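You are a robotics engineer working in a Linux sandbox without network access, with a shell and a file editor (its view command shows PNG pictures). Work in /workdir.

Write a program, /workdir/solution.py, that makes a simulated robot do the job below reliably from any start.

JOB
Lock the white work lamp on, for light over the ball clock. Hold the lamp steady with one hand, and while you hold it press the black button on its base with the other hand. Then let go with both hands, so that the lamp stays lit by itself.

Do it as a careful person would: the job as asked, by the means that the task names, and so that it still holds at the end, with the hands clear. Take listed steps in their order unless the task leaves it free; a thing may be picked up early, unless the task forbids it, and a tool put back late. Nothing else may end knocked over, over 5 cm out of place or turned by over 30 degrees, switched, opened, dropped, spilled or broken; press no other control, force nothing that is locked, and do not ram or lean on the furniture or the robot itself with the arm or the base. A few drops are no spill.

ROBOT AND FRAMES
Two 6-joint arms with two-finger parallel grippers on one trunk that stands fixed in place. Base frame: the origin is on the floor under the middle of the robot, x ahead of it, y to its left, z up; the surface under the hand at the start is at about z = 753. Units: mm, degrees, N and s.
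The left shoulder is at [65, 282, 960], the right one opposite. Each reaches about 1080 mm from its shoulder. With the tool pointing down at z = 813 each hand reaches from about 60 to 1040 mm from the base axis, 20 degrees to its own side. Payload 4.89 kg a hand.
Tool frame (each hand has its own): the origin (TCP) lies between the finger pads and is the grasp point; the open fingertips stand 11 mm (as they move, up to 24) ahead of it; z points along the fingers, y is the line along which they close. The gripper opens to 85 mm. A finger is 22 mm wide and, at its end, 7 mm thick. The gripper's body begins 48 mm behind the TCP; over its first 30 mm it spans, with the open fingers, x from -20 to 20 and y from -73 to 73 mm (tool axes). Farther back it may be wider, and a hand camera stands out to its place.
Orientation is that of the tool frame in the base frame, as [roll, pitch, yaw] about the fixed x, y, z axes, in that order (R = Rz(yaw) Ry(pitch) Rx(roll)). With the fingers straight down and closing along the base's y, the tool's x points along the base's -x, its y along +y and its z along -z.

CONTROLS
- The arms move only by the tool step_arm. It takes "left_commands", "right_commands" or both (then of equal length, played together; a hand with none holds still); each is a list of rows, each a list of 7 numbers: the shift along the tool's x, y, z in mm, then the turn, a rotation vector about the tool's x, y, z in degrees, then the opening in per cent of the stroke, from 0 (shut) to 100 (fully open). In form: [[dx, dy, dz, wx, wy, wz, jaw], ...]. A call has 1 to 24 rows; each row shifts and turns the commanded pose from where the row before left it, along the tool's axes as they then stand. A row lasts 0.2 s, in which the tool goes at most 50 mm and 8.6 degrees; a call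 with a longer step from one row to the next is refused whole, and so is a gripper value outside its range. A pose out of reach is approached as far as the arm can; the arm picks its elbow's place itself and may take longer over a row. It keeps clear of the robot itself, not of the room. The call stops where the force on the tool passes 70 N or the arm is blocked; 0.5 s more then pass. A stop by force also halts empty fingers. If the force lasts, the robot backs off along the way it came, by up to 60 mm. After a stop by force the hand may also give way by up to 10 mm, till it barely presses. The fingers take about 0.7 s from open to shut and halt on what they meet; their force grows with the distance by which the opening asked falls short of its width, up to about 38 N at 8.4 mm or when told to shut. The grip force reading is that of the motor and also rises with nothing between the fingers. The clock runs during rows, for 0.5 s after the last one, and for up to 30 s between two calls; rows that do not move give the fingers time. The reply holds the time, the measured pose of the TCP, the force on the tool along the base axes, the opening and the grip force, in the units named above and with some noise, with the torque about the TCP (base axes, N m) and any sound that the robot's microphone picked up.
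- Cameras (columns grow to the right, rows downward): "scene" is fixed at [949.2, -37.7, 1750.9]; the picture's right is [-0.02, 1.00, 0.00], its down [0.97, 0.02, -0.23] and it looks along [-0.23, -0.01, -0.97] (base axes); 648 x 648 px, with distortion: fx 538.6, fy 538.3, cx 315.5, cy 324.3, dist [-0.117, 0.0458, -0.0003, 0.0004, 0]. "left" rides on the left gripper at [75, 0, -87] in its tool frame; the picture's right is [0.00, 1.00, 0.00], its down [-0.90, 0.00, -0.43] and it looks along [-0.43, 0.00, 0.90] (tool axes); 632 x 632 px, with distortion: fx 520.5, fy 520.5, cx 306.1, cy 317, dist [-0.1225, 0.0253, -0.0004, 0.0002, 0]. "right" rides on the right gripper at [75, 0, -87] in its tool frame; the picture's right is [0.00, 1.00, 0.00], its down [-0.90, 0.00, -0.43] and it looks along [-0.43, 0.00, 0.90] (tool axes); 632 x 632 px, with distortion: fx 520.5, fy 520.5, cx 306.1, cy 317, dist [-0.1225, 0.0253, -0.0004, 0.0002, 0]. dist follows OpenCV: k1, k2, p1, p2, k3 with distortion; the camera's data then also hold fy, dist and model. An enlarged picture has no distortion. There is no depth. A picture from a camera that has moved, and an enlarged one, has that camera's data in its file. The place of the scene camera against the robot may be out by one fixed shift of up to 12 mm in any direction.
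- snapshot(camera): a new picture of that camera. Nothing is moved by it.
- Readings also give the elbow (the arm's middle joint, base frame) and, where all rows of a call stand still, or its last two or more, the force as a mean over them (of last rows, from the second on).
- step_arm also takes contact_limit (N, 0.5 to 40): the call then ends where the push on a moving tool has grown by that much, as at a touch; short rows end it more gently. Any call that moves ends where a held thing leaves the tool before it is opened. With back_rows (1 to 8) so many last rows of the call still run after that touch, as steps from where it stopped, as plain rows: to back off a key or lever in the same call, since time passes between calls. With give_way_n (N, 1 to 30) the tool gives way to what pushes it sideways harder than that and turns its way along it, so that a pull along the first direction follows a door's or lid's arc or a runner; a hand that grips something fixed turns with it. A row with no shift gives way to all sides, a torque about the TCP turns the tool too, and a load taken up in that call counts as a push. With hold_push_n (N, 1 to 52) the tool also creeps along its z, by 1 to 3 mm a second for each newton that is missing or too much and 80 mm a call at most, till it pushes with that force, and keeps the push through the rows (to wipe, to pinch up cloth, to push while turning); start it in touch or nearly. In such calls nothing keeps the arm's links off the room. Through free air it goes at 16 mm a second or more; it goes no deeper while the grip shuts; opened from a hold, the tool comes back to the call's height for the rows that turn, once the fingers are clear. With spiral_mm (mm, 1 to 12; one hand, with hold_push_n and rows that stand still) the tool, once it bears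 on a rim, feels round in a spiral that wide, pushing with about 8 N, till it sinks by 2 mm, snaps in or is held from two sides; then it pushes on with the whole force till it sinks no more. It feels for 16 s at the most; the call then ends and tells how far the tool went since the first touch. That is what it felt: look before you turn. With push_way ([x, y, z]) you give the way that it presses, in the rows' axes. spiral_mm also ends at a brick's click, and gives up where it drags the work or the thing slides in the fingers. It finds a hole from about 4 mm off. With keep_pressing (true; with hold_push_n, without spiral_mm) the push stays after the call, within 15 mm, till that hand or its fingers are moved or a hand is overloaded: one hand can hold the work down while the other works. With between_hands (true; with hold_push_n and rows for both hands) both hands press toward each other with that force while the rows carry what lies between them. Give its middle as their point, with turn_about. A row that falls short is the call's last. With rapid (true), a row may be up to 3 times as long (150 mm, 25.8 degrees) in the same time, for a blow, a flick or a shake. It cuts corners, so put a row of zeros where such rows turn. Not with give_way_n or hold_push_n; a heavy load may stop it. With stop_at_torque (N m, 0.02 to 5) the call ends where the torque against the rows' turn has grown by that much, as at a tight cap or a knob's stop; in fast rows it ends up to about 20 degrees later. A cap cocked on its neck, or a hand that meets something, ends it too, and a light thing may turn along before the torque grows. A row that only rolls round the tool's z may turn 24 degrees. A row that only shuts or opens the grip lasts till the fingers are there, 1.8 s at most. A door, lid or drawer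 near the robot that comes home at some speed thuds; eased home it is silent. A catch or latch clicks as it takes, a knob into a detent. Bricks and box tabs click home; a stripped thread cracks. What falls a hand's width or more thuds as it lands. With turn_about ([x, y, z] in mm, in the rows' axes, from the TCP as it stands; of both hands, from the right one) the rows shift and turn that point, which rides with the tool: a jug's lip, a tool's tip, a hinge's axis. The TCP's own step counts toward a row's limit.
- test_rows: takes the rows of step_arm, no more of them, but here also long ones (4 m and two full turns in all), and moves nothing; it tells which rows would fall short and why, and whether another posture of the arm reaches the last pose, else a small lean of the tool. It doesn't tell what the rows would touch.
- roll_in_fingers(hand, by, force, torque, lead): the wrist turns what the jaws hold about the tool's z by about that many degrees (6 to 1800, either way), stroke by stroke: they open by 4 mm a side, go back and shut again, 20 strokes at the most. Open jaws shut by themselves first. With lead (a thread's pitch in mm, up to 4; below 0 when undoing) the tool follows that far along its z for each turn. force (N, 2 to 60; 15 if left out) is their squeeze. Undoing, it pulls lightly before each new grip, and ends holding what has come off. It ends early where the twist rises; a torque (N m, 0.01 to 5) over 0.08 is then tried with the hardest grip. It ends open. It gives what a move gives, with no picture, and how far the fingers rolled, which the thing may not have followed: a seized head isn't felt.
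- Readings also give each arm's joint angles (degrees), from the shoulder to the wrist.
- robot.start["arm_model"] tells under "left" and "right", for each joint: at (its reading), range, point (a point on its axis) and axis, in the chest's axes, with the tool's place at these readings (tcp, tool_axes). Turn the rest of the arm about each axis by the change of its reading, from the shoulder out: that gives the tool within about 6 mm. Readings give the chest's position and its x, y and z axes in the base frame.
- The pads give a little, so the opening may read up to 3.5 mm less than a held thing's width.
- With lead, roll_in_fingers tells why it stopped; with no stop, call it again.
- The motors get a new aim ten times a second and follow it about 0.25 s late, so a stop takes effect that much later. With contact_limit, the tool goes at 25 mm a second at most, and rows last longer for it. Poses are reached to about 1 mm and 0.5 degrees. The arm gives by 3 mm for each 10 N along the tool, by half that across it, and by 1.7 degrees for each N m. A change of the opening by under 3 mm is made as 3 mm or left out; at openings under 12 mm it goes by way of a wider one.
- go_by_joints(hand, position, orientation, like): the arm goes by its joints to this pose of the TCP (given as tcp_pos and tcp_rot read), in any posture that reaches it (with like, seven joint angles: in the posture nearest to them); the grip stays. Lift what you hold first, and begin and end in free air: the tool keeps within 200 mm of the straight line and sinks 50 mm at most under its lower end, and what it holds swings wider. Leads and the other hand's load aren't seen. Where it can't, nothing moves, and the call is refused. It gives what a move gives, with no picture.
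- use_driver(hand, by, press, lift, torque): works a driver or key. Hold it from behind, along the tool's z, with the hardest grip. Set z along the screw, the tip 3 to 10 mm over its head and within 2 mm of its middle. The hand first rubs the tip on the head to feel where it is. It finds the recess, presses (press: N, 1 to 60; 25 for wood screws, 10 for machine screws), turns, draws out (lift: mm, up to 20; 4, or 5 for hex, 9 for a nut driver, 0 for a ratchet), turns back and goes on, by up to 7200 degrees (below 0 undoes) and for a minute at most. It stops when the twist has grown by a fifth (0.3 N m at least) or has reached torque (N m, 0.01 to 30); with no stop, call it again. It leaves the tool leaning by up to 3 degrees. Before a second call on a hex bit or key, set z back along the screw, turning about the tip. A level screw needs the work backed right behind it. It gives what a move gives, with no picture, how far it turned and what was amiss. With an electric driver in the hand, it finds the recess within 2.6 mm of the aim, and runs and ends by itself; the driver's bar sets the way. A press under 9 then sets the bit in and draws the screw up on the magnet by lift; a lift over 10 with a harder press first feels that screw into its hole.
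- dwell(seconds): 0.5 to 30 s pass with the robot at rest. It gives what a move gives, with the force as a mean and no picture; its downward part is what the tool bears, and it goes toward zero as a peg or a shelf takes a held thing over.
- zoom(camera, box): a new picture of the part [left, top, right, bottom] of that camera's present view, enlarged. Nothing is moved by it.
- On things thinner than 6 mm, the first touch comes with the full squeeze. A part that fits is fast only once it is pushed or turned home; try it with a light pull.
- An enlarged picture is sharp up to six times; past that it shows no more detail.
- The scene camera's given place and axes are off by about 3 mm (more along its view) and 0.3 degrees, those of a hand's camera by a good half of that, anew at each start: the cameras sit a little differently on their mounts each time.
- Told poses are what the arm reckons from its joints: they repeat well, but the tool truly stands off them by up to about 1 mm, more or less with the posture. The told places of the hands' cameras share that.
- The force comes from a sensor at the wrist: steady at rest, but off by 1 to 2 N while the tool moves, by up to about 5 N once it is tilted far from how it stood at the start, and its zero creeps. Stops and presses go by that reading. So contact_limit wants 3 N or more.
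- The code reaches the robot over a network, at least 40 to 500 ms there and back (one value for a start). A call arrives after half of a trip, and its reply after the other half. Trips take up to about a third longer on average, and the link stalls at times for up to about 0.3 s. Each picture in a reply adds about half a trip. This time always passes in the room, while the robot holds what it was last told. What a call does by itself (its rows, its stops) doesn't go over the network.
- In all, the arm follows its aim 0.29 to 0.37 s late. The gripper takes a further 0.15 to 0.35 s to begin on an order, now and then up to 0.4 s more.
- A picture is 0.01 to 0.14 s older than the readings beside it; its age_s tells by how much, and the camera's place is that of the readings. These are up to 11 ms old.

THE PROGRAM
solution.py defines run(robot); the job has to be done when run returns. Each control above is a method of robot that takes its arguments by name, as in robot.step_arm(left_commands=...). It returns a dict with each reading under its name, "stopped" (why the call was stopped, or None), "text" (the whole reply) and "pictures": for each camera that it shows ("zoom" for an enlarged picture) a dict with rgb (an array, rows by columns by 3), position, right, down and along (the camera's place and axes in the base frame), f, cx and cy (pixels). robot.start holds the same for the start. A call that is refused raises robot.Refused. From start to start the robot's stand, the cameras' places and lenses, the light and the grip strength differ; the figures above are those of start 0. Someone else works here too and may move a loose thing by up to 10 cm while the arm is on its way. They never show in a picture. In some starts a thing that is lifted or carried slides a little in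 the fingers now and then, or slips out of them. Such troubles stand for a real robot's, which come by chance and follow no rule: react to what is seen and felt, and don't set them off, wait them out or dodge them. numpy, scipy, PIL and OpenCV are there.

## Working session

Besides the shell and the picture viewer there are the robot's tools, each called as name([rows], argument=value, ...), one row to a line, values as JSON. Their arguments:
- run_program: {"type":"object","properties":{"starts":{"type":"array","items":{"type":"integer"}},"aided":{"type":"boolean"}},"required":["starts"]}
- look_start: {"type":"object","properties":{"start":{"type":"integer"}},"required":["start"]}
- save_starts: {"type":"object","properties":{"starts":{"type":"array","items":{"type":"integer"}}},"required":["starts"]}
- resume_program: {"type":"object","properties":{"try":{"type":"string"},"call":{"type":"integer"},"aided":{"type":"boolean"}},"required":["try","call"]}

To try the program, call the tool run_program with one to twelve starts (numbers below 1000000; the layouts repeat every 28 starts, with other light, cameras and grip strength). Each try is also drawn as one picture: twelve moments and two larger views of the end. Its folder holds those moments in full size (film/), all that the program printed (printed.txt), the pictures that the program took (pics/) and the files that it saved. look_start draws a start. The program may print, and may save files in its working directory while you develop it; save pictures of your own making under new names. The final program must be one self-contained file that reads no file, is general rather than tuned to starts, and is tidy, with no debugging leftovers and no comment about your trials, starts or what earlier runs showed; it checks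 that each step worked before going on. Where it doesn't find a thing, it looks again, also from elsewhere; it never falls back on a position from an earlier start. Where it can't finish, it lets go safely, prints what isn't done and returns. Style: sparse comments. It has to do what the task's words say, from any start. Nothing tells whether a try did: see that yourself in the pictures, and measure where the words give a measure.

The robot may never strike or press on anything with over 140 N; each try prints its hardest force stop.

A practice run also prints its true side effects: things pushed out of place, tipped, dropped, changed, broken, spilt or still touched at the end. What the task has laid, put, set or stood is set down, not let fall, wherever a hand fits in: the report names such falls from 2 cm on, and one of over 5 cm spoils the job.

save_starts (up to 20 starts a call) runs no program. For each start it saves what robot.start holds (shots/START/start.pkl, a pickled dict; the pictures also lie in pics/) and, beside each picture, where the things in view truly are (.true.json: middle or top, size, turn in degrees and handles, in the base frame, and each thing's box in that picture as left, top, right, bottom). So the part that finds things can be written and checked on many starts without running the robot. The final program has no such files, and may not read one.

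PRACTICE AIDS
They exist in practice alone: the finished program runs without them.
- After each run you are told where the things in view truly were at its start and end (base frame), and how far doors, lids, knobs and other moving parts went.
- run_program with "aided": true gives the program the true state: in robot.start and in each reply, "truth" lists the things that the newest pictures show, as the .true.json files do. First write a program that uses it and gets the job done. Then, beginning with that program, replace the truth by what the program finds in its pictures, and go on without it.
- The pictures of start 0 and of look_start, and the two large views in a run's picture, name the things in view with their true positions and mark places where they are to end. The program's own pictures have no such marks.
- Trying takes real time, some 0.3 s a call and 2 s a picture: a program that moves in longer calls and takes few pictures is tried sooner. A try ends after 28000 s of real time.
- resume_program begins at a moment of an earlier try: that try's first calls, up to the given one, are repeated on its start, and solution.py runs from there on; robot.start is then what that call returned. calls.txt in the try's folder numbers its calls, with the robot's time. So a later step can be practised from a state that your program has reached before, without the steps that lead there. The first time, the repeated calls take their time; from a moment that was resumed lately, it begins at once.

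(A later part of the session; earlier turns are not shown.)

run_program(starts=[115,116,117,118,119,120,121,122,123,124,125,126])

```text
start 115: the program ran to its end; ended at 79 s after 39 calls; force stops 0; side effects: none; picture: runs/011_start115/film.png
truly, at the start (base frame, mm): work lamp middle [820.0, 9.0, 955.0], turned -90.0 degrees; work lamp button middle [873.0, -27.0, 790.0], slid to -0.0 (shut 0.0, open 2.0); soldering station switch middle [650.0, -411.0, 818.0], turned to -9.0 degrees (shut -9.0, open 9.0); soldering station middle [715.0, -375.0, 797.0], turned -90.0 degrees; soldering station plug middle [868.0, -364.0, 841.0], turned -90.0 degrees; temperature dial middle [648.0, -395.0, 779.0], turned to -70.0 degrees (shut -70.0, open 70.0); charger's sprung contact middle [665.0, -452.0, 784.0], slid to -0.0 (shut 0.0, open 3.0); clock socket switch middle [875.0, -298.0, 842.0], turned to 9.0 degrees (shut -9.0, open 9.0); charger plug middle [868.0, -468.0, 841.0], turned -90.0 degrees; soldering iron middle [640.0, -265.0, 787.0], turned 0.0 degrees; clock mains adapter middle [863.0, -232.0, 841.0], turned -90.0 degrees; cell charger middle [690.0, -475.0, 770.0], turned -90.0 degrees; soldering station cord middle [822.0, -378.0, 771.0]; iron rest middle [650.0, -265.0, 775.0], turned -90.0 degrees; charger cord middle [804.0, -477.0, 768.0]; soldering iron cord middle [539.0, -386.0, 760.0]
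truly, at the end (base frame, mm): work lamp middle [820.0, 9.0, 955.0], turned -90.0 degrees; work lamp button middle [873.0, -27.0, 790.0], slid to -0.0 (shut 0.0, open 2.0); soldering station switch middle [650.0, -411.0, 818.0], turned to -9.0 degrees (shut -9.0, open 9.0); soldering station middle [715.0, -375.0, 797.0], turned -90.0 degrees; soldering station plug middle [868.0, -364.0, 841.0], turned -90.0 degrees; temperature dial middle [648.0, -395.0, 779.0], turned to -70.0 degrees (shut -70.0, open 70.0); charger's sprung contact middle [665.0, -452.0, 784.0], slid to -0.0 (shut 0.0, open 3.0); clock socket switch middle [875.0, -298.0, 842.0], turned to 9.0 degrees (shut -9.0, open 9.0); charger plug middle [868.0, -468.0, 841.0], turned -90.0 degrees; soldering iron middle [640.0, -265.0, 787.0], turned 0.0 degrees; clock mains adapter middle [863.0, -232.0, 841.0], turned -90.0 degrees; cell charger middle [690.0, -475.0, 770.0], turned -90.0 degrees; soldering station cord middle [822.0, -378.0, 771.0]; iron rest middle [650.0, -265.0, 775.0], turned -90.0 degrees; charger cord middle [804.0, -477.0, 768.0]; soldering iron cord middle [539.0, -386.0, 760.0]
truly, parts that move: work lamp button slides from 0 (shut) to 2 (open) mm: -0 at the start, -0 to 2 on the way, -0 at the end; soldering station switch turns from -9 (shut) to 9 (open) degrees: -9 at the start, -9 to -9 on the way, -9 at the end; temperature dial turns from -70 (shut) to 70 (open) degrees: -70 at the start, -70 to -70 on the way, -70 at the end; charger's sprung contact slides from 0 (shut) to 3 (open) mm: -0 at the start, -0 to -0 on the way, -0 at the end; clock socket switch turns from -9 (shut) to 9 (open) degrees: 9 at the start, 9 to 9 on the way, 9 at the end; hour button slides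 from 0 (shut) to 1 (open) mm: -0 at the start, -0 to -0 on the way, -0 at the end; minute button slides from 0 (shut) to 1 (open) mm: -0 at the start, -0 to -0 on the way, -0 at the end
The lamp stays lit by itself.
Both hands are clear.

start 116: the program ran to its end; ended at 93 s after 42 calls; force stops 0; side effects: none; picture: runs/011_start116/film.png
truly, at the start (base frame, mm): work lamp middle [920.0, 9.0, 955.0], turned -90.0 degrees; work lamp button middle [973.0, -27.0, 790.0], slid to -0.0 (shut 0.0, open 2.0); soldering station switch middle [750.0, -411.0, 818.0], turned to -9.0 degrees (shut -9.0, open 9.0); temperature dial middle [748.0, -395.0, 779.0], turned to -70.0 degrees (shut -70.0, open 70.0); soldering station middle [815.0, -375.0, 797.0], turned -90.0 degrees; charger's sprung contact middle [765.0, -452.0, 784.0], slid to -0.0 (shut 0.0, open 3.0); soldering iron middle [740.0, -265.0, 787.0], turned 0.0 degrees; soldering iron cord middle [639.0, -386.0, 760.0]; cell charger middle [790.0, -475.0, 770.0], turned -90.0 degrees; iron rest middle [750.0, -265.0, 775.0], turned -90.0 degrees; soldering station plug middle [968.0, -364.0, 841.0], turned -90.0 degrees; white jumper wire middle [805.0, 187.0, 756.0]; charger plug middle [968.0, -468.0, 841.0], turned -90.0 degrees; blue jumper wire middle [802.0, 191.0, 753.0]; yellow jumper wire middle [801.0, 194.0, 749.0]; teal jumper wire middle [814.0, 197.0, 755.0]
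truly, at the end (base frame, mm): work lamp middle [920.0, 9.0, 955.0], turned -90.0 degrees; work lamp button middle [973.0, -27.0, 790.0], slid to -0.0 (shut 0.0, open 2.0); soldering station switch middle [750.0, -411.0, 818.0], turned to -9.0 degrees (shut -9.0, open 9.0); temperature dial middle [748.0, -395.0, 779.0], turned to -70.0 degrees (shut -70.0, open 70.0); soldering station middle [815.0, -375.0, 797.0], turned -90.0 degrees; charger's sprung contact middle [765.0, -452.0, 784.0], slid to -0.0 (shut 0.0, open 3.0); soldering iron middle [740.0, -265.0, 787.0], turned 0.0 degrees; soldering iron cord middle [639.0, -386.0, 760.0]; cell charger middle [790.0, -475.0, 770.0], turned -90.0 degrees; iron rest middle [750.0, -265.0, 775.0], turned -90.0 degrees; soldering station plug middle [968.0, -364.0, 841.0], turned -90.0 degrees; white jumper wire middle [805.0, 187.0, 756.0]; charger plug middle [968.0, -468.0, 841.0], turned -90.0 degrees; blue jumper wire middle [802.0, 191.0, 753.0]; brass wool pot middle [765.0, -185.0, 763.0], turned -90.0 degrees; yellow jumper wire middle [801.0, 194.0, 749.0]
truly, parts that move: work lamp button slides from 0 (shut) to 2 (open) mm: -0 at the start, -0 to 2 on the way, -0 at the end; soldering station switch turns from -9 (shut) to 9 (open) degrees: -9 at the start, -9 to -9 on the way, -9 at the end; temperature dial turns from -70 (shut) to 70 (open) degrees: -70 at the start, -70 to -70 on the way, -70 at the end; charger's sprung contact slides from 0 (shut) to 3 (open) mm: -0 at the start, -0 to -0 on the way, -0 at the end; hour button slides from 0 (shut) to 1 (open) mm: -0 at the start, -0 to -0 on the way, -0 at the end; minute button slides from 0 (shut) to 1 (open) mm: -0 at the start, -0 to -0 on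 the way, -0 at the end
The lamp stays lit by itself.
Both hands are clear.

start 117: the program ran to its end; ended at 81 s after 39 calls; force stops 0; side effects: none; picture: runs/011_start117/film.png
truly, at the start (base frame, mm): work lamp middle [870.0, 9.0, 955.0], turned -90.0 degrees; work lamp button middle [923.0, -27.0, 790.0], slid to -0.0 (shut 0.0, open 2.0); soldering station switch middle [700.0, -411.0, 818.0], turned to -9.0 degrees (shut -9.0, open 9.0); soldering iron middle [690.0, -265.0, 787.0], turned 0.0 degrees; soldering station middle [765.0, -375.0, 797.0], turned -90.0 degrees; temperature dial middle [698.0, -395.0, 779.0], turned to -70.0 degrees (shut -70.0, open 70.0); iron rest middle [700.0, -265.0, 775.0], turned -90.0 degrees; charger's sprung contact middle [715.0, -452.0, 784.0], slid to -0.0 (shut 0.0, open 3.0); soldering iron cord middle [589.0, -386.0, 760.0]; soldering station plug middle [918.0, -364.0, 841.0], turned -90.0 degrees; brass wool pot middle [715.0, -185.0, 763.0], turned -90.0 degrees; cell charger middle [740.0, -475.0, 770.0], turned -90.0 degrees; clock mains adapter middle [913.0, -232.0, 841.0], turned -90.0 degrees; clock socket switch middle [925.0, -298.0, 842.0], turned to 9.0 degrees (shut -9.0, open 9.0); soldering station cord middle [872.0, -378.0, 771.0]; green carrier board middle [595.0, -155.0, 757.0], turned -86.0 degrees
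truly, at the end (base frame, mm): work lamp middle [870.0, 9.0, 955.0], turned -90.0 degrees; work lamp button middle [923.0, -27.0, 790.0], slid to -0.0 (shut 0.0, open 2.0); soldering station switch middle [700.0, -411.0, 818.0], turned to -9.0 degrees (shut -9.0, open 9.0); soldering iron middle [690.0, -265.0, 787.0], turned 0.0 degrees; soldering station middle [765.0, -375.0, 797.0], turned -90.0 degrees; temperature dial middle [698.0, -395.0, 779.0], turned to -70.0 degrees (shut -70.0, open 70.0); iron rest middle [700.0, -265.0, 775.0], turned -90.0 degrees; charger's sprung contact middle [715.0, -452.0, 784.0], slid to -0.0 (shut 0.0, open 3.0); soldering iron cord middle [589.0, -386.0, 760.0]; soldering station plug middle [918.0, -364.0, 841.0], turned -90.0 degrees; brass wool pot middle [715.0, -185.0, 763.0], turned -90.0 degrees; cell charger middle [740.0, -475.0, 770.0], turned -90.0 degrees; clock mains adapter middle [913.0, -232.0, 841.0], turned -90.0 degrees; clock socket switch middle [925.0, -298.0, 842.0], turned to 9.0 degrees (shut -9.0, open 9.0); soldering station cord middle [872.0, -378.0, 771.0]; green carrier board middle [595.0, -155.0, 757.0], turned -86.0 degrees
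truly, parts that move: work lamp button slides from 0 (shut) to 2 (open) mm: -0 at the start, -0 to 2 on the way, -0 at the end; soldering station switch turns from -9 (shut) to 9 (open) degrees: -9 at the start, -9 to -9 on the way, -9 at the end; temperature dial turns from -70 (shut) to 70 (open) degrees: -70 at the start, -70 to -70 on the way, -70 at the end; charger's sprung contact slides from 0 (shut) to 3 (open) mm: -0 at the start, -0 to -0 on the way, -0 at the end; clock socket switch turns from -9 (shut) to 9 (open) degrees: 9 at the start, 9 to 9 on the way, 9 at the end; hour button slides from 0 (shut) to 1 (open) mm: -0 at the start, -0 to -0 on the way, -0 at the end; minute button slides from 0 (shut) to 1 (open) mm: -0 at the start, -0 to -0 on the way, -0 at the end
The lamp stays lit by itself.
Both hands are clear.

start 118: the program ran to its end; ended at 89 s after 40 calls; force stops 0; side effects: none; picture: runs/011_start118/film.png
truly, at the start (base frame, mm): work lamp middle [820.0, 9.0, 955.0], turned -90.0 degrees; work lamp button middle [873.0, -27.0, 790.0], slid to -0.0 (shut 0.0, open 2.0); soldering iron middle [640.0, -265.0, 787.0], turned 0.0 degrees; soldering station switch middle [650.0, -411.0, 818.0], turned to -9.0 degrees (shut -9.0, open 9.0); soldering station middle [715.0, -375.0, 797.0], turned -90.0 degrees; iron rest middle [650.0, -265.0, 775.0], turned -90.0 degrees; brass wool pot middle [665.0, -185.0, 763.0], turned -90.0 degrees; temperature dial middle [648.0, -395.0, 779.0], turned to -70.0 degrees (shut -70.0, open 70.0); clock mains adapter middle [863.0, -232.0, 841.0], turned -90.0 degrees; green carrier board middle [545.0, -155.0, 757.0], turned -86.0 degrees; clock socket switch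 middle [875.0, -298.0, 842.0], turned to 9.0 degrees (shut -9.0, open 9.0); bare copper lead middle [605.0, -130.0, 754.0], turned -70.0 degrees; soldering station plug middle [868.0, -364.0, 841.0], turned -90.0 degrees; charger's sprung contact middle [665.0, -452.0, 784.0], slid to -0.0 (shut 0.0, open 3.0); soldering iron cord middle [539.0, -386.0, 760.0]; work lamp plug middle [868.0, -133.0, 841.0], turned -90.0 degrees
truly, at the end (base frame, mm): work lamp middle [820.0, 9.0, 955.0], turned -90.0 degrees; work lamp button middle [873.0, -27.0, 790.0], slid to -0.0 (shut 0.0, open 2.0); soldering iron middle [640.0, -265.0, 787.0], turned 0.0 degrees; soldering station switch middle [650.0, -411.0, 818.0], turned to -9.0 degrees (shut -9.0, open 9.0); soldering station middle [715.0, -375.0, 797.0], turned -90.0 degrees; iron rest middle [650.0, -265.0, 775.0], turned -90.0 degrees; brass wool pot middle [665.0, -185.0, 763.0], turned -90.0 degrees; temperature dial middle [648.0, -395.0, 779.0], turned to -70.0 degrees (shut -70.0, open 70.0); clock mains adapter middle [863.0, -232.0, 841.0], turned -90.0 degrees; green carrier board middle [545.0, -155.0, 757.0], turned -86.0 degrees; clock socket switch middle [875.0, -298.0, 842.0], turned to 9.0 degrees (shut -9.0, open 9.0); bare copper lead middle [605.0, -130.0, 754.0], turned -70.0 degrees; soldering station plug middle [868.0, -364.0, 841.0], turned -90.0 degrees; charger's sprung contact middle [665.0, -452.0, 784.0], slid to -0.0 (shut 0.0, open 3.0); soldering iron cord middle [539.0, -386.0, 760.0]; white jumper wire middle [705.0, 187.0, 756.0]
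truly, parts that move: work lamp button slides from 0 (shut) to 2 (open) mm: -0 at the start, -0 to 2 on the way, -0 at the end; soldering station switch turns from -9 (shut) to 9 (open) degrees: -9 at the start, -9 to -9 on the way, -9 at the end; temperature dial turns from -70 (shut) to 70 (open) degrees: -70 at the start, -70 to -70 on the way, -70 at the end; clock socket switch turns from -9 (shut) to 9 (open) degrees: 9 at the start, 9 to 9 on the way, 9 at the end; charger's sprung contact slides from 0 (shut) to 3 (open) mm: -0 at the start, -0 to -0 on the way, -0 at the end; hour button slides from 0 (shut) to 1 (open) mm: -0 at the start, -0 to -0 on the way, -0 at the end; minute button slides from 0 (shut) to 1 (open) mm: -0 at the start, -0 to -0 on the way, -0 at the end
The lamp stays lit by itself.
Both hands are clear.

start 119: the program ran to its end; ended at 81 s after 40 calls; force stops 0; side effects: none; picture: runs/011_start119/film.png
truly, at the start (base frame, mm): work lamp middle [920.0, 9.0, 955.0], turned -90.0 degrees; work lamp button middle [973.0, -27.0, 790.0], slid to -0.0 (shut 0.0, open 2.0); soldering iron middle [740.0, -265.0, 787.0], turned 0.0 degrees; soldering iron cord middle [639.0, -386.0, 760.0]; green carrier board middle [645.0, -155.0, 757.0], turned -86.0 degrees; soldering station switch middle [750.0, -411.0, 818.0], turned to -9.0 degrees (shut -9.0, open 9.0); temperature dial middle [748.0, -395.0, 779.0], turned to -70.0 degrees (shut -70.0, open 70.0); iron rest middle [750.0, -265.0, 775.0], turned -90.0 degrees; tester contact slider middle [597.0, 478.0, 745.0], slid to -0.0 (shut 0.0, open 12.0); bare copper lead middle [705.0, -130.0, 754.0], turned -70.0 degrees; brass wool pot middle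 [765.0, -185.0, 763.0], turned -90.0 degrees; soldering station middle [815.0, -375.0, 797.0], turned -90.0 degrees; blue dish middle [715.0, 400.0, 731.0], turned -90.0 degrees; white jumper wire middle [805.0, 187.0, 756.0]; blue jumper wire middle [802.0, 191.0, 753.0]; cell tester middle [615.0, 510.0, 733.0], turned -90.0 degrees
truly, at the end (base frame, mm): work lamp middle [920.0, 9.0, 955.0], turned -90.0 degrees; work lamp button middle [973.0, -27.0, 790.0], slid to -0.0 (shut 0.0, open 2.0); soldering iron middle [740.0, -265.0, 787.0], turned 0.0 degrees; soldering iron cord middle [639.0, -386.0, 760.0]; green carrier board middle [645.0, -155.0, 757.0], turned -86.0 degrees; soldering station switch middle [750.0, -411.0, 818.0], turned to -9.0 degrees (shut -9.0, open 9.0); temperature dial middle [748.0, -395.0, 779.0], turned to -70.0 degrees (shut -70.0, open 70.0); iron rest middle [750.0, -265.0, 775.0], turned -90.0 degrees; bare copper lead middle [705.0, -130.0, 754.0], turned -70.0 degrees; tester contact slider middle [597.0, 478.0, 745.0], slid to -0.0 (shut 0.0, open 12.0); brass wool pot middle [765.0, -185.0, 763.0], turned -90.0 degrees; soldering station middle [815.0, -375.0, 797.0], turned -90.0 degrees; blue dish middle [715.0, 400.0, 731.0], turned -90.0 degrees; white jumper wire middle [805.0, 187.0, 756.0]; blue jumper wire middle [802.0, 191.0, 753.0]; yellow jumper wire middle [801.0, 194.0, 749.0]
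truly, parts that move: work lamp button slides from 0 (shut) to 2 (open) mm: -0 at the start, -0 to 2 on the way, -0 at the end; soldering station switch turns from -9 (shut) to 9 (open) degrees: -9 at the start, -9 to -9 on the way, -9 at the end; temperature dial turns from -70 (shut) to 70 (open) degrees: -70 at the start, -70 to -70 on the way, -70 at the end; tester contact slider slides from 0 (shut) to 12 (open) mm: -0 at the start, -0 to -0 on the way, -0 at the end; hour button slides from 0 (shut) to 1 (open) mm: -0 at the start, -0 to -0 on the way, -0 at the end; minute button slides from 0 (shut) to 1 (open) mm: -0 at the start, -0 to -0 on the way, -0 at the end; clock socket switch turns from -9 (shut) to 9 (open) degrees: 9 at the start, 9 to 9 on the way, 9 at the end
The lamp stays lit by itself.
Both hands are clear.

start 120: the program ran to its end; ended at 93 s after 41 calls; force stops 0; side effects: none; picture: runs/011_start120/film.png
truly, at the start (base frame, mm): work lamp middle [870.0, 9.0, 955.0], turned -90.0 degrees; work lamp button middle [923.0, -27.0, 790.0], slid to -0.0 (shut 0.0, open 2.0); soldering iron middle [690.0, -265.0, 787.0], turned 0.0 degrees; soldering station switch middle [700.0, -411.0, 818.0], turned to -9.0 degrees (shut -9.0, open 9.0); soldering iron cord middle [589.0, -386.0, 760.0]; temperature dial middle [698.0, -395.0, 779.0], turned to -70.0 degrees (shut -70.0, open 70.0); green carrier board middle [595.0, -155.0, 757.0], turned -86.0 degrees; iron rest middle [700.0, -265.0, 775.0], turned -90.0 degrees; soldering station middle [765.0, -375.0, 797.0], turned -90.0 degrees; white jumper wire middle [755.0, 187.0, 756.0]; blue jumper wire middle [752.0, 191.0, 753.0]; yellow jumper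 wire middle [751.0, 194.0, 749.0]; charger's sprung contact middle [715.0, -452.0, 784.0], slid to -0.0 (shut 0.0, open 3.0); teal jumper wire middle [764.0, 197.0, 755.0]; brass wool pot middle [715.0, -185.0, 763.0], turned -90.0 degrees; bare copper lead middle [655.0, -130.0, 754.0], turned -70.0 degrees
truly, at the end (base frame, mm): work lamp middle [870.0, 9.0, 955.0], turned -90.0 degrees; work lamp button middle [923.0, -27.0, 790.0], slid to -0.0 (shut 0.0, open 2.0); soldering iron middle [690.0, -265.0, 787.0], turned 0.0 degrees; soldering station switch middle [700.0, -411.0, 818.0], turned to -9.0 degrees (shut -9.0, open 9.0); soldering iron cord middle [589.0, -386.0, 760.0]; temperature dial middle [698.0, -395.0, 779.0], turned to -70.0 degrees (shut -70.0, open 70.0); green carrier board middle [595.0, -155.0, 757.0], turned -86.0 degrees; iron rest middle [700.0, -265.0, 775.0], turned -90.0 degrees; soldering station middle [765.0, -375.0, 797.0], turned -90.0 degrees; white jumper wire middle [755.0, 187.0, 756.0]; blue jumper wire middle [752.0, 191.0, 753.0]; yellow jumper wire middle [751.0, 194.0, 749.0]; charger's sprung contact middle [715.0, -452.0, 784.0], slid to -0.0 (shut 0.0, open 3.0); teal jumper wire middle [764.0, 197.0, 755.0]; brass wool pot middle [715.0, -185.0, 763.0], turned -90.0 degrees; bare copper lead middle [655.0, -130.0, 754.0], turned -70.0 degrees
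truly, parts that move: work lamp button slides from 0 (shut) to 2 (open) mm: -0 at the start, -0 to 2 on the way, -0 at the end; soldering station switch turns from -9 (shut) to 9 (open) degrees: -9 at the start, -9 to -9 on the way, -9 at the end; temperature dial turns from -70 (shut) to 70 (open) degrees: -70 at the start, -70 to -70 on the way, -70 at the end; charger's sprung contact slides from 0 (shut) to 3 (open) mm: -0 at the start, -0 to -0 on the way, -0 at the end; hour button slides from 0 (shut) to 1 (open) mm: -0 at the start, -0 to -0 on the way, -0 at the end; minute button slides from 0 (shut) to 1 (open) mm: -0 at the start, -0 to -0 on the way, -0 at the end; clock socket switch turns from -9 (shut) to 9 (open) degrees: 9 at the start, 9 to 9 on the way, 9 at the end
The lamp stays lit by itself.
Both hands are clear.

start 121: the program ran to its end; ended at 88 s after 40 calls; force stops 0; side effects: none; picture: runs/011_start121/film.png
truly, at the start (base frame, mm): work lamp middle [820.0, 9.0, 955.0], turned -90.0 degrees; work lamp button middle [873.0, -27.0, 790.0], slid to -0.0 (shut 0.0, open 2.0); soldering iron middle [640.0, -265.0, 787.0], turned 0.0 degrees; second right parts cabinet drawer middle [765.0, 564.0, 895.0], slid to 0.0 (shut 0.0, open 125.0); clock mains adapter middle [863.0, -232.0, 841.0], turned -90.0 degrees; brass wool pot middle [665.0, -185.0, 763.0], turned -90.0 degrees; soldering station middle [715.0, -375.0, 797.0], turned -90.0 degrees; soldering station switch middle [650.0, -411.0, 818.0], turned to -9.0 degrees (shut -9.0, open 9.0); iron rest middle [650.0, -265.0, 775.0], turned -90.0 degrees; clock socket switch middle [875.0, -298.0, 842.0], turned to 9.0 degrees (shut -9.0, open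 9.0); work lamp plug middle [868.0, -133.0, 841.0], turned -90.0 degrees; ping pong ball middle [720.0, 400.0, 751.0], turned -80.0 degrees; temperature dial middle [648.0, -395.0, 779.0], turned to -70.0 degrees (shut -70.0, open 70.0); soldering station plug middle [868.0, -364.0, 841.0], turned -90.0 degrees; white jumper wire middle [796.0, 234.0, 776.0]; clock cord middle [778.0, -114.0, 778.0]
truly, at the end (base frame, mm): work lamp middle [821.0, 8.0, 955.0], turned -90.0 degrees; work lamp button middle [874.0, -27.0, 790.0], slid to -0.0 (shut 0.0, open 2.0); soldering iron middle [640.0, -265.0, 787.0], turned 0.0 degrees; clock mains adapter middle [863.0, -232.0, 841.0], turned -90.0 degrees; brass wool pot middle [665.0, -185.0, 763.0], turned -90.0 degrees; soldering station middle [715.0, -375.0, 797.0], turned -90.0 degrees; soldering station switch middle [650.0, -411.0, 818.0], turned to -9.0 degrees (shut -9.0, open 9.0); iron rest middle [650.0, -265.0, 775.0], turned -90.0 degrees; clock socket switch middle [875.0, -298.0, 842.0], turned to 9.0 degrees (shut -9.0, open 9.0); work lamp plug middle [868.0, -133.0, 841.0], turned -90.0 degrees; ping pong ball middle [720.0, 400.0, 751.0], turned -80.0 degrees; temperature dial middle [648.0, -395.0, 779.0], turned to -70.0 degrees (shut -70.0, open 70.0); soldering station plug middle [868.0, -364.0, 841.0], turned -90.0 degrees; white jumper wire middle [796.0, 234.0, 776.0]; clock cord middle [778.0, -114.0, 778.0]; bare copper lead middle [605.0, -130.0, 754.0], turned -70.0 degrees
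truly, parts that move: work lamp button slides from 0 (shut) to 2 (open) mm: -0 at the start, -0 to 2 on the way, -0 at the end; second right parts cabinet drawer slides from 0 (shut) to 125 (open) mm: 0 at the start, 0 to 0 on the way, 0 at the end; soldering station switch turns from -9 (shut) to 9 (open) degrees: -9 at the start, -9 to -9 on the way, -9 at the end; clock socket switch turns from -9 (shut) to 9 (open) degrees: 9 at the start, 9 to 9 on the way, 9 at the end; temperature dial turns from -70 (shut) to 70 (open) degrees: -70 at the start, -70 to -70 on the way, -70 at the end; hour button slides from 0 (shut) to 1 (open) mm: -0 at the start, -0 to -0 on the way, -0 at the end; minute button slides from 0 (shut) to 1 (open) mm: -0 at the start, -0 to -0 on the way, -0 at the end
The lamp stays lit by itself.
Both hands are clear.

start 122: the program ran to its end; ended at 85 s after 38 calls; force stops 0; side effects: none; picture: runs/011_start122/film.png
truly, at the start (base frame, mm): work lamp middle [920.0, 9.0, 955.0], turned -90.0 degrees; work lamp button middle [973.0, -27.0, 790.0], slid to -0.0 (shut 0.0, open 2.0); soldering iron middle [740.0, -265.0, 787.0], turned 0.0 degrees; green carrier board middle [645.0, -155.0, 757.0], turned -86.0 degrees; bare copper lead middle [705.0, -130.0, 754.0], turned -70.0 degrees; iron rest middle [750.0, -265.0, 775.0], turned -90.0 degrees; soldering iron cord middle [639.0, -386.0, 760.0]; brass wool pot middle [765.0, -185.0, 763.0], turned -90.0 degrees; soldering station switch middle [750.0, -411.0, 818.0], turned to -9.0 degrees (shut -9.0, open 9.0); white jumper wire middle [805.0, 187.0, 756.0]; blue jumper wire middle [802.0, 191.0, 753.0]; yellow jumper wire middle [801.0,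 194.0, 749.0]; teal jumper wire middle [814.0, 197.0, 755.0]; temperature dial middle [748.0, -395.0, 779.0], turned to -70.0 degrees (shut -70.0, open 70.0); sleeve offcut middle [722.0, -40.0, 757.0], turned -98.0 degrees; offcut tin middle [735.0, -45.0, 761.0], turned -84.0 degrees
truly, at the end (base frame, mm): work lamp middle [920.0, 9.0, 955.0], turned -90.0 degrees; work lamp button middle [974.0, -27.0, 790.0], slid to -0.0 (shut 0.0, open 2.0); soldering iron middle [740.0, -265.0, 787.0], turned 0.0 degrees; green carrier board middle [645.0, -155.0, 757.0], turned -86.0 degrees; bare copper lead middle [705.0, -130.0, 754.0], turned -70.0 degrees; iron rest middle [750.0, -265.0, 775.0], turned -90.0 degrees; soldering iron cord middle [639.0, -386.0, 760.0]; brass wool pot middle [765.0, -185.0, 763.0], turned -90.0 degrees; soldering station switch middle [750.0, -411.0, 818.0], turned to -9.0 degrees (shut -9.0, open 9.0); white jumper wire middle [805.0, 187.0, 756.0]; blue jumper wire middle [802.0, 191.0, 753.0]; yellow jumper wire middle [801.0, 194.0, 749.0]; teal jumper wire middle [814.0, 197.0, 755.0]; temperature dial middle [748.0, -395.0, 779.0], turned to -70.0 degrees (shut -70.0, open 70.0); sleeve offcut middle [722.0, -40.0, 757.0], turned -98.0 degrees; offcut tin middle [735.0, -45.0, 761.0], turned -84.0 degrees
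truly, parts that move: work lamp button slides from 0 (shut) to 2 (open) mm: -0 at the start, -0 to 2 on the way, -0 at the end; soldering station switch turns from -9 (shut) to 9 (open) degrees: -9 at the start, -9 to -9 on the way, -9 at the end; temperature dial turns from -70 (shut) to 70 (open) degrees: -70 at the start, -70 to -70 on the way, -70 at the end; hour button slides from 0 (shut) to 1 (open) mm: -0 at the start, -0 to -0 on the way, -0 at the end; minute button slides from 0 (shut) to 1 (open) mm: -0 at the start, -0 to -0 on the way, -0 at the end; clock socket switch turns from -9 (shut) to 9 (open) degrees: 9 at the start, 9 to 9 on the way, 9 at the end
The lamp stays lit by itself.
Both hands are clear.

start 123: the program ran to its end; ended at 80 s after 38 calls; force stops 0; side effects: none; picture: runs/011_start123/film.png
truly, at the start (base frame, mm): work lamp middle [870.0, 9.0, 955.0], turned -90.0 degrees; work lamp button middle [923.0, -27.0, 790.0], slid to -0.0 (shut 0.0, open 2.0); soldering station switch middle [700.0, -411.0, 818.0], turned to -9.0 degrees (shut -9.0, open 9.0); soldering iron middle [690.0, -265.0, 787.0], turned 0.0 degrees; temperature dial middle [698.0, -395.0, 779.0], turned to -70.0 degrees (shut -70.0, open 70.0); soldering iron cord middle [589.0, -386.0, 760.0]; soldering station middle [765.0, -375.0, 797.0], turned -90.0 degrees; iron rest middle [700.0, -265.0, 775.0], turned -90.0 degrees; charger's sprung contact middle [715.0, -452.0, 784.0], slid to -0.0 (shut 0.0, open 3.0); white jumper wire middle [755.0, 187.0, 756.0]; blue jumper wire middle [752.0, 191.0, 753.0]; blue dish middle [665.0, 400.0, 731.0], turned -90.0 degrees; yellow jumper wire middle [751.0, 194.0, 749.0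]; teal jumper wire middle [764.0, 197.0, 755.0]; green carrier board middle [595.0, -155.0, 757.0], turned -86.0 degrees; tester contact slider middle [547.0, 478.0, 745.0], slid to -0.0 (shut 0.0, open 12.0)
truly, at the end (base frame, mm): work lamp middle [871.0, 9.0, 955.0], turned -90.0 degrees; work lamp button middle [924.0, -27.0, 790.0], slid to -0.0 (shut 0.0, open 2.0); soldering station switch middle [700.0, -411.0, 818.0], turned to -9.0 degrees (shut -9.0, open 9.0); soldering iron middle [690.0, -265.0, 787.0], turned 0.0 degrees; temperature dial middle [698.0, -395.0, 779.0], turned to -70.0 degrees (shut -70.0, open 70.0); soldering iron cord middle [589.0, -386.0, 760.0]; soldering station middle [765.0, -375.0, 797.0], turned -90.0 degrees; iron rest middle [700.0, -265.0, 775.0], turned -90.0 degrees; charger's sprung contact middle [715.0, -452.0, 784.0], slid to -0.0 (shut 0.0, open 3.0); white jumper wire middle [755.0, 187.0, 756.0]; blue jumper wire middle [752.0, 191.0, 753.0]; blue dish middle [665.0, 400.0, 731.0], turned -90.0 degrees; yellow jumper wire middle [751.0, 194.0, 749.0]; teal jumper wire middle [764.0, 197.0, 755.0]; green carrier board middle [595.0, -155.0, 757.0], turned -86.0 degrees; tester contact slider middle [547.0, 478.0, 745.0], slid to -0.0 (shut 0.0, open 12.0)
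truly, parts that move: work lamp button slides from 0 (shut) to 2 (open) mm: -0 at the start, -0 to 2 on the way, -0 at the end; soldering station switch turns from -9 (shut) to 9 (open) degrees: -9 at the start, -9 to -9 on the way, -9 at the end; temperature dial turns from -70 (shut) to 70 (open) degrees: -70 at the start, -70 to -70 on the way, -70 at the end; charger's sprung contact slides from 0 (shut) to 3 (open) mm: -0 at the start, -0 to -0 on the way, -0 at the end; tester contact slider slides from 0 (shut) to 12 (open) mm: -0 at the start, -0 to -0 on the way, -0 at the end; hour button slides from 0 (shut) to 1 (open) mm: -0 at the start, -0 to -0 on the way, -0 at the end; minute button slides from 0 (shut) to 1 (open) mm: -0 at the start, -0 to -0 on the way, -0 at the end
The lamp stays lit by itself.
Both hands are clear.

start 124: the program ran to its end; ended at 78 s after 39 calls; force stops 0; side effects: none; picture: runs/011_start124/film.png
truly, at the start (base frame, mm): work lamp middle [820.0, 9.0, 955.0], turned -90.0 degrees; work lamp button middle [873.0, -27.0, 790.0], slid to -0.0 (shut 0.0, open 2.0); soldering iron middle [640.0, -265.0, 787.0], turned 0.0 degrees; green carrier board middle [545.0, -155.0, 757.0], turned -86.0 degrees; bare copper lead middle [605.0, -130.0, 754.0], turned -70.0 degrees; brass wool pot middle [665.0, -185.0, 763.0], turned -90.0 degrees; iron rest middle [650.0, -265.0, 775.0], turned -90.0 degrees; soldering station switch middle [650.0, -411.0, 818.0], turned to -9.0 degrees (shut -9.0, open 9.0); soldering iron cord middle [539.0, -386.0, 760.0]; sleeve offcut middle [622.0, -40.0, 757.0], turned -98.0 degrees; offcut tin middle [635.0, -45.0, 761.0], turned -84.0 degrees; sleeve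 offcut middle [635.0, -45.0, 757.0], turned -84.0 degrees; temperature dial middle [648.0, -395.0, 779.0], turned to -70.0 degrees (shut -70.0, open 70.0); sleeve offcut middle [648.0, -50.0, 757.0], turned -70.0 degrees; teal jumper wire middle [778.0, 135.0, 802.0]; yellow jumper wire middle [771.0, 125.0, 803.0]
truly, at the end (base frame, mm): work lamp middle [820.0, 9.0, 955.0], turned -90.0 degrees; work lamp button middle [873.0, -27.0, 790.0], slid to -0.0 (shut 0.0, open 2.0); soldering iron middle [640.0, -265.0, 787.0], turned 0.0 degrees; green carrier board middle [545.0, -155.0, 757.0], turned -86.0 degrees; bare copper lead middle [605.0, -130.0, 754.0], turned -70.0 degrees; brass wool pot middle [665.0, -185.0, 763.0], turned -90.0 degrees; iron rest middle [650.0, -265.0, 775.0], turned -90.0 degrees; soldering station switch middle [650.0, -411.0, 818.0], turned to -9.0 degrees (shut -9.0, open 9.0); soldering iron cord middle [539.0, -386.0, 760.0]; sleeve offcut middle [622.0, -40.0, 757.0], turned -98.0 degrees; offcut tin middle [635.0, -45.0, 761.0], turned -84.0 degrees; sleeve offcut middle [635.0, -45.0, 757.0], turned -84.0 degrees; temperature dial middle [648.0, -395.0, 779.0], turned to -70.0 degrees (shut -70.0, open 70.0); sleeve offcut middle [648.0, -50.0, 757.0], turned -70.0 degrees; teal jumper wire middle [778.0, 135.0, 802.0]; yellow jumper wire middle [771.0, 125.0, 803.0]
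truly, parts that move: work lamp button slides from 0 (shut) to 2 (open) mm: -0 at the start, -0 to 2 on the way, -0 at the end; soldering station switch turns from -9 (shut) to 9 (open) degrees: -9 at the start, -9 to -9 on the way, -9 at the end; temperature dial turns from -70 (shut) to 70 (open) degrees: -70 at the start, -70 to -70 on the way, -70 at the end; hour button slides from 0 (shut) to 1 (open) mm: -0 at the start, -0 to -0 on the way, -0 at the end; minute button slides from 0 (shut) to 1 (open) mm: -0 at the start, -0 to -0 on the way, -0 at the end; clock socket switch turns from -9 (shut) to 9 (open) degrees: 9 at the start, 9 to 9 on the way, 9 at the end
The lamp stays lit by itself.
Both hands are clear.

start 125: the program ran to its end; ended at 90 s after 41 calls; force stops 0; side effects: none; picture: runs/011_start125/film.png
truly, at the start (base frame, mm): work lamp middle [920.0, 9.0, 955.0], turned -90.0 degrees; work lamp button middle [973.0, -27.0, 790.0], slid to -0.0 (shut 0.0, open 2.0); soldering iron middle [741.0, -265.0, 787.0], turned 0.0 degrees; soldering iron cord middle [639.0, -386.0, 760.0]; soldering station switch middle [750.0, -411.0, 818.0], turned to -9.0 degrees (shut -9.0, open 9.0); green carrier board middle [645.0, -155.0, 757.0], turned -86.0 degrees; temperature dial middle [748.0, -395.0, 779.0], turned to -70.0 degrees (shut -70.0, open 70.0); iron rest middle [750.0, -265.0, 775.0], turned -90.0 degrees; soldering station middle [815.0, -375.0, 797.0], turned -90.0 degrees; bare copper lead middle [705.0, -130.0, 754.0], turned -70.0 degrees; brass wool pot middle [765.0, -185.0, 763.0], turned -90.0 degrees; white jumper wire middle [805.0, 187.0, 756.0]; blue jumper wire middle [802.0, 191.0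, 753.0]; yellow jumper wire middle [801.0, 194.0, 749.0]; teal jumper wire middle [814.0, 198.0, 755.0]; blue dish middle [715.0, 400.0, 731.0], turned -90.0 degrees
truly, at the end (base frame, mm): work lamp middle [920.0, 9.0, 955.0], turned -90.0 degrees; work lamp button middle [974.0, -27.0, 790.0], slid to -0.0 (shut 0.0, open 2.0); soldering iron middle [741.0, -265.0, 787.0], turned 0.0 degrees; soldering iron cord middle [639.0, -386.0, 760.0]; soldering station switch middle [750.0, -411.0, 818.0], turned to -9.0 degrees (shut -9.0, open 9.0); green carrier board middle [645.0, -155.0, 757.0], turned -86.0 degrees; temperature dial middle [748.0, -395.0, 779.0], turned to -70.0 degrees (shut -70.0, open 70.0); iron rest middle [750.0, -265.0, 775.0], turned -90.0 degrees; soldering station middle [815.0, -375.0, 797.0], turned -90.0 degrees; bare copper lead middle [705.0, -130.0, 754.0], turned -70.0 degrees; brass wool pot middle [765.0, -185.0, 763.0], turned -90.0 degrees; white jumper wire middle [805.0, 187.0, 756.0]; blue jumper wire middle [802.0, 191.0, 753.0]; yellow jumper wire middle [801.0, 194.0, 749.0]; teal jumper wire middle [814.0, 198.0, 755.0]; blue dish middle [715.0, 400.0, 731.0], turned -90.0 degrees
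truly, parts that move: work lamp button slides from 0 (shut) to 2 (open) mm: -0 at the start, -0 to 2 on the way, -0 at the end; soldering station switch turns from -9 (shut) to 9 (open) degrees: -9 at the start, -9 to -9 on the way, -9 at the end; temperature dial turns from -70 (shut) to 70 (open) degrees: -70 at the start, -70 to -70 on the way, -70 at the end; hour button slides from 0 (shut) to 1 (open) mm: -0 at the start, -0 to -0 on the way, -0 at the end; minute button slides from 0 (shut) to 1 (open) mm: -0 at the start, -0 to -0 on the way, -0 at the end; tester contact slider slides from 0 (shut) to 12 (open) mm: -0 at the start, -0 to -0 on the way, -0 at the end
The lamp stays lit by itself.
Both hands are clear.

start 126: the program ran to its end; ended at 79 s after 40 calls; force stops 0; side effects: none; picture: runs/011_start126/film.png
truly, at the start (base frame, mm): work lamp middle [870.0, 9.0, 955.0], turned -90.0 degrees; work lamp button middle [923.0, -27.0, 790.0], slid to -0.0 (shut 0.0, open 2.0); teal jumper wire middle [828.0, 135.0, 802.0]; yellow jumper wire middle [821.0, 125.0, 803.0]; white jumper wire middle [755.0, 187.0, 756.0]; teal jumper wire middle [764.0, 197.0, 755.0]; soldering station switch middle [700.0, -411.0, 818.0], turned to -9.0 degrees (shut -9.0, open 9.0); blue jumper wire middle [752.0, 191.0, 753.0]; white jumper wire middle [822.0, 132.0, 797.0]; yellow jumper wire middle [751.0, 194.0, 749.0]; soldering iron middle [690.0, -265.0, 787.0], turned 0.0 degrees; blue jumper wire middle [834.0, 125.0, 799.0]; white jumper wire middle [846.0, 234.0, 776.0]; purple jumper wire middle [847.0, 230.0, 775.0]; ping pong ball middle [803.0, 208.0, 755.0], turned -104.0 degrees; orange jumper wire middle [849.0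, 234.0, 773.0]
truly, at the end (base frame, mm): work lamp middle [870.0, 9.0, 955.0], turned -90.0 degrees; work lamp button middle [923.0, -27.0, 790.0], slid to -0.0 (shut 0.0, open 2.0); teal jumper wire middle [828.0, 135.0, 802.0]; yellow jumper wire middle [821.0, 125.0, 803.0]; white jumper wire middle [755.0, 187.0, 756.0]; soldering station switch middle [700.0, -411.0, 818.0], turned to -9.0 degrees (shut -9.0, open 9.0); teal jumper wire middle [764.0, 197.0, 755.0]; blue jumper wire middle [752.0, 191.0, 753.0]; white jumper wire middle [822.0, 132.0, 797.0]; yellow jumper wire middle [751.0, 194.0, 749.0]; soldering iron middle [690.0, -265.0, 787.0], turned 0.0 degrees; blue jumper wire middle [834.0, 125.0, 799.0]; white jumper wire middle [846.0, 234.0, 776.0]; purple jumper wire middle [847.0, 230.0, 775.0]; ping pong ball middle [803.0, 208.0, 755.0], turned -104.0 degrees; orange jumper wire middle [849.0, 234.0, 773.0]
truly, parts that move: work lamp button slides from 0 (shut) to 2 (open) mm: -0 at the start, -0 to 2 on the way, -0 at the end; soldering station switch turns from -9 (shut) to 9 (open) degrees: -9 at the start, -9 to -9 on the way, -9 at the end; hour button slides from 0 (shut) to 1 (open) mm: -0 at the start, -0 to -0 on the way, -0 at the end; minute button slides from 0 (shut) to 1 (open) mm: -0 at the start, -0 to -0 on the way, -0 at the end
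The lamp stays lit by itself.
Both hands are clear.
```

```bash
cd /workdir && python verify.py 011
```

```text
start115 n 7 rough [-1. -3.] | button err [ 1.5 -1.   0.3] | light [88, 99, 102, 91, 115, 254, 254]
start116 n 7 rough [-3.  3.] | button err [ 3.5 -0.1 -2.6] | light [85, 92, 89, 94, 110, 244, 254]
start117 n 7 rough [ 7. -3.] | button err [-0.6 -0.5  1.7] | light [80, 85, 95, 81, 94, 237, 229]
start118 n 7 rough [-5.  1.] | button err [-1.8  0.7  3.6] | light [86, 102, 102, 94, 99, 254, 254]
start119 n 7 rough [ 1. -7.] | button err [-3.8 -3.9 -0.7] | light [70, 88, 91, 93, 107, 254, 254]
start120 n 7 rough [-7. -3.] | button err [ 1.  -3.2  0. ] | light [76, 90, 82, 84, 94, 253, 230]
start121 n 7 rough [-7.  9.] | button err [-1.3 -1.3 -0.1] | light [82, 84, 94, 84, 94, 254, 254]
start122 n 7 rough [-3.  1.] | button err [-1.9 -4.7  0.9] | light [90, 108, 111, 102, 113, 254, 254]
start123 n 7 rough [-5.  5.] | button err [-1.  -1.7  0.7] | light [70, 75, 89, 75, 93, 229, 238]
start124 n 7 rough [-1. -5.] | button err [-2.6 -1.4  1.1] | light [67, 78, 72, 83, 86, 220, 222]
start125 n 7 rough [-7.  3.] | button err [ 4.4  2.6 -3.5] | light [75, 91, 83, 83, 96, 253, 253]
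start126 n 7 rough [1. 1.] | button err [-0.6 -1.1  1.2] | light [92, 108, 103, 105, 114, 254, 254]
```

View /workdir/v/ends_011.png

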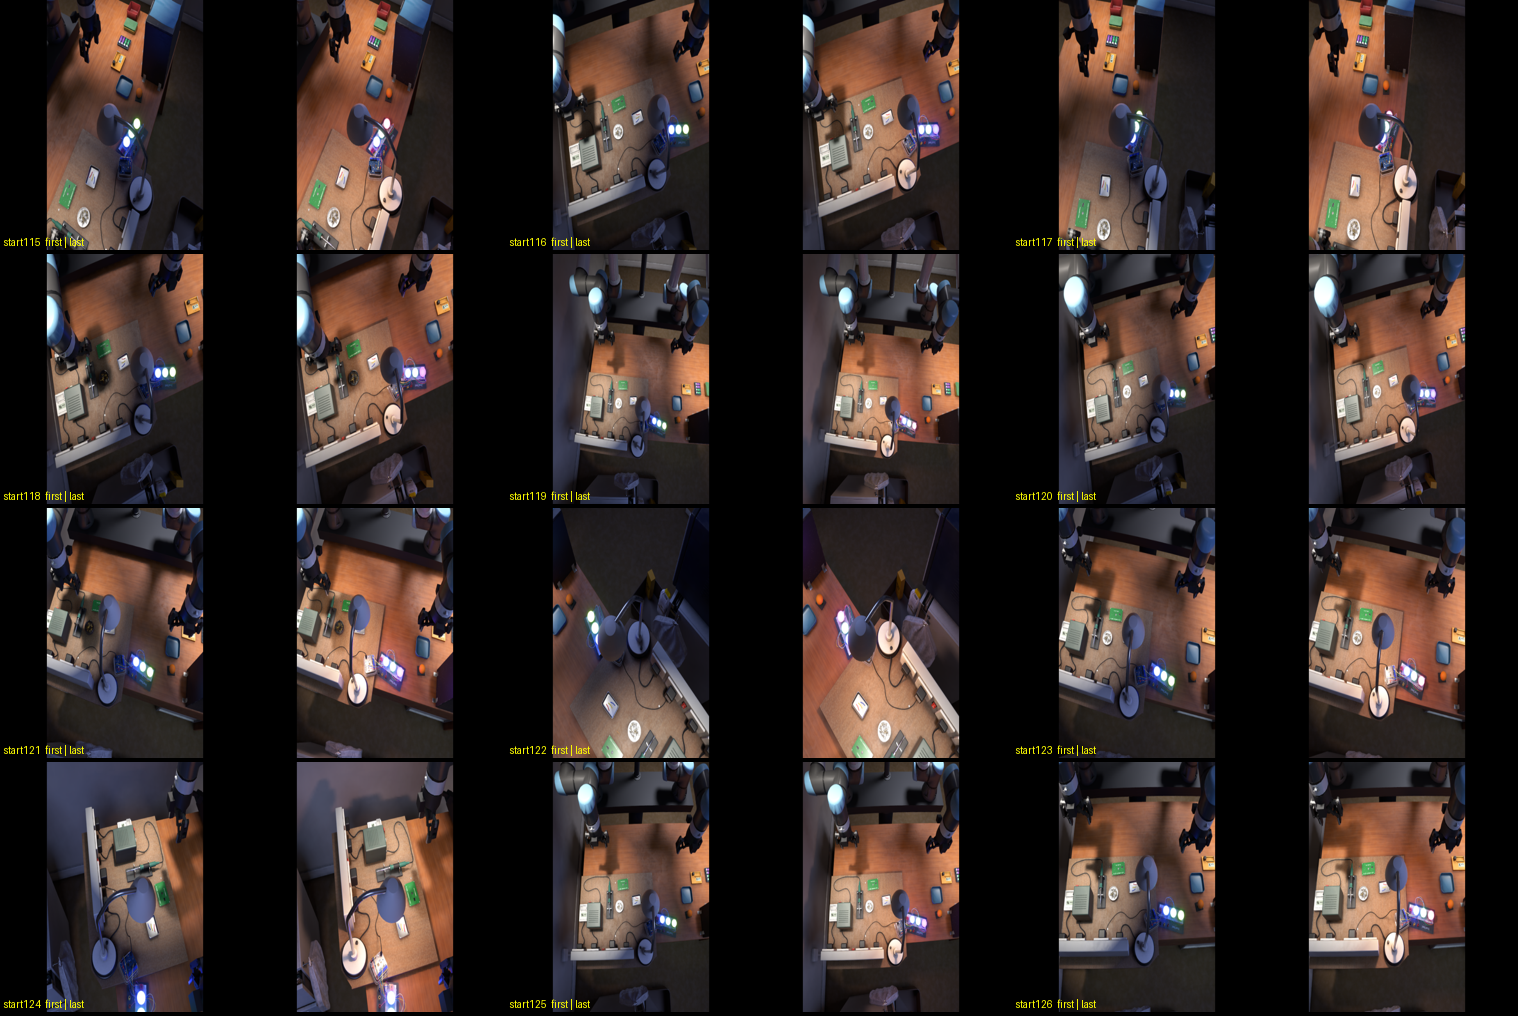

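save_starts(starts=[1001,1002,1003,1004,1005,1006,1007,1008,1009,1010,1011,1012,1013,1014,1015,1016,1017,1018,1019,1020])

```text
shots/1001: start.pkl, pics/000_scene.true.json, pics/000_right.true.json, pics/000_left.true.json
shots/1002: start.pkl, pics/000_scene.true.json, pics/000_right.true.json, pics/000_left.true.json
shots/1003: start.pkl, pics/000_scene.true.json, pics/000_right.true.json, pics/000_left.true.json
shots/1004: start.pkl, pics/000_scene.true.json, pics/000_right.true.json, pics/000_left.true.json
shots/1005: start.pkl, pics/000_scene.true.json, pics/000_right.true.json, pics/000_left.true.json
shots/1006: start.pkl, pics/000_scene.true.json, pics/000_right.true.json, pics/000_left.true.json
shots/1007: start.pkl, pics/000_scene.true.json, pics/000_right.true.json, pics/000_left.true.json
shots/1008: start.pkl, pics/000_scene.true.json, pics/000_right.true.json, pics/000_left.true.json
shots/1009: start.pkl, pics/000_scene.true.json, pics/000_right.true.json, pics/000_left.true.json
shots/1010: start.pkl, pics/000_scene.true.json, pics/000_right.true.json, pics/000_left.true.json
shots/1011: start.pkl, pics/000_scene.true.json, pics/000_right.true.json, pics/000_left.true.json
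shots/1012: start.pkl, pics/000_scene.true.json, pics/000_right.true.json, pics/000_left.true.json
shots/1013: start.pkl, pics/000_scene.true.json, pics/000_right.true.json, pics/000_left.true.json
shots/1014: start.pkl, pics/000_scene.true.json, pics/000_right.true.json, pics/000_left.true.json
shots/1015: start.pkl, pics/000_scene.true.json, pics/000_right.true.json, pics/000_left.true.json
shots/1016: start.pkl, pics/000_scene.true.json, pics/000_right.true.json, pics/000_left.true.json
shots/1017: start.pkl, pics/000_scene.true.json, pics/000_right.true.json, pics/000_left.true.json
shots/1018: start.pkl, pics/000_scene.true.json, pics/000_right.true.json, pics/000_left.true.json
shots/1019: start.pkl, pics/000_scene.true.json, pics/000_right.true.json, pics/000_left.true.json
shots/1020: start.pkl, pics/000_scene.true.json, pics/000_right.true.json, pics/000_left.true.json
```

save_starts(starts=[1021,1022,1023,1024,1025,1026,1027,1028,1029,1030,1031,1032,1033,1034,1035,1036,1037,1038,1039,1040])

```text
shots/1021: start.pkl, pics/000_scene.true.json, pics/000_right.true.json, pics/000_left.true.json
shots/1022: start.pkl, pics/000_scene.true.json, pics/000_right.true.json, pics/000_left.true.json
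shots/1023: start.pkl, pics/000_scene.true.json, pics/000_right.true.json, pics/000_left.true.json
shots/1024: start.pkl, pics/000_scene.true.json, pics/000_right.true.json, pics/000_left.true.json
shots/1025: start.pkl, pics/000_scene.true.json, pics/000_right.true.json, pics/000_left.true.json
shots/1026: start.pkl, pics/000_scene.true.json, pics/000_right.true.json, pics/000_left.true.json
shots/1027: start.pkl, pics/000_scene.true.json, pics/000_right.true.json, pics/000_left.true.json
shots/1028: start.pkl, pics/000_scene.true.json, pics/000_right.true.json, pics/000_left.true.json
shots/1029: start.pkl, pics/000_scene.true.json, pics/000_right.true.json, pics/000_left.true.json
shots/1030: start.pkl, pics/000_scene.true.json, pics/000_right.true.json, pics/000_left.true.json
shots/1031: start.pkl, pics/000_scene.true.json, pics/000_right.true.json, pics/000_left.true.json
shots/1032: start.pkl, pics/000_scene.true.json, pics/000_right.true.json, pics/000_left.true.json
shots/1033: start.pkl, pics/000_scene.true.json, pics/000_right.true.json, pics/000_left.true.json
shots/1034: start.pkl, pics/000_scene.true.json, pics/000_right.true.json, pics/000_left.true.json
shots/1035: start.pkl, pics/000_scene.true.json, pics/000_right.true.json, pics/000_left.true.json
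shots/1036: start.pkl, pics/000_scene.true.json, pics/000_right.true.json, pics/000_left.true.json
shots/1037: start.pkl, pics/000_scene.true.json, pics/000_right.true.json, pics/000_left.true.json
shots/1038: start.pkl, pics/000_scene.true.json, pics/000_right.true.json, pics/000_left.true.json
shots/1039: start.pkl, pics/000_scene.true.json, pics/000_right.true.json, pics/000_left.true.json
shots/1040: start.pkl, pics/000_scene.true.json, pics/000_right.true.json, pics/000_left.true.json
```

save_starts(starts=[1041,1042,1043,1044,1045,1046,1047,1048,1049,1050,1051,1052,1053,1054,1055,1056,1057,1058,1059,1060])

```text
shots/1041: start.pkl, pics/000_scene.true.json, pics/000_right.true.json, pics/000_left.true.json
shots/1042: start.pkl, pics/000_scene.true.json, pics/000_right.true.json, pics/000_left.true.json
shots/1043: start.pkl, pics/000_scene.true.json, pics/000_right.true.json, pics/000_left.true.json
shots/1044: start.pkl, pics/000_scene.true.json, pics/000_right.true.json, pics/000_left.true.json
shots/1045: start.pkl, pics/000_scene.true.json, pics/000_right.true.json, pics/000_left.true.json
shots/1046: start.pkl, pics/000_scene.true.json, pics/000_right.true.json, pics/000_left.true.json
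shots/1047: start.pkl, pics/000_scene.true.json, pics/000_right.true.json, pics/000_left.true.json
shots/1048: start.pkl, pics/000_scene.true.json, pics/000_right.true.json, pics/000_left.true.json
shots/1049: start.pkl, pics/000_scene.true.json, pics/000_right.true.json, pics/000_left.true.json
shots/1050: start.pkl, pics/000_scene.true.json, pics/000_right.true.json, pics/000_left.true.json
shots/1051: start.pkl, pics/000_scene.true.json, pics/000_right.true.json, pics/000_left.true.json
shots/1052: start.pkl, pics/000_scene.true.json, pics/000_right.true.json, pics/000_left.true.json
shots/1053: start.pkl, pics/000_scene.true.json, pics/000_right.true.json, pics/000_left.true.json
shots/1054: start.pkl, pics/000_scene.true.json, pics/000_right.true.json, pics/000_left.true.json
shots/1055: start.pkl, pics/000_scene.true.json, pics/000_right.true.json, pics/000_left.true.json
shots/1056: start.pkl, pics/000_scene.true.json, pics/000_right.true.json, pics/000_left.true.json
shots/1057: start.pkl, pics/000_scene.true.json, pics/000_right.true.json, pics/000_left.true.json
shots/1058: start.pkl, pics/000_scene.true.json, pics/000_right.true.json, pics/000_left.true.json
shots/1059: start.pkl, pics/000_scene.true.json, pics/000_right.true.json, pics/000_left.true.json
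shots/1060: start.pkl, pics/000_scene.true.json, pics/000_right.true.json, pics/000_left.true.json
```

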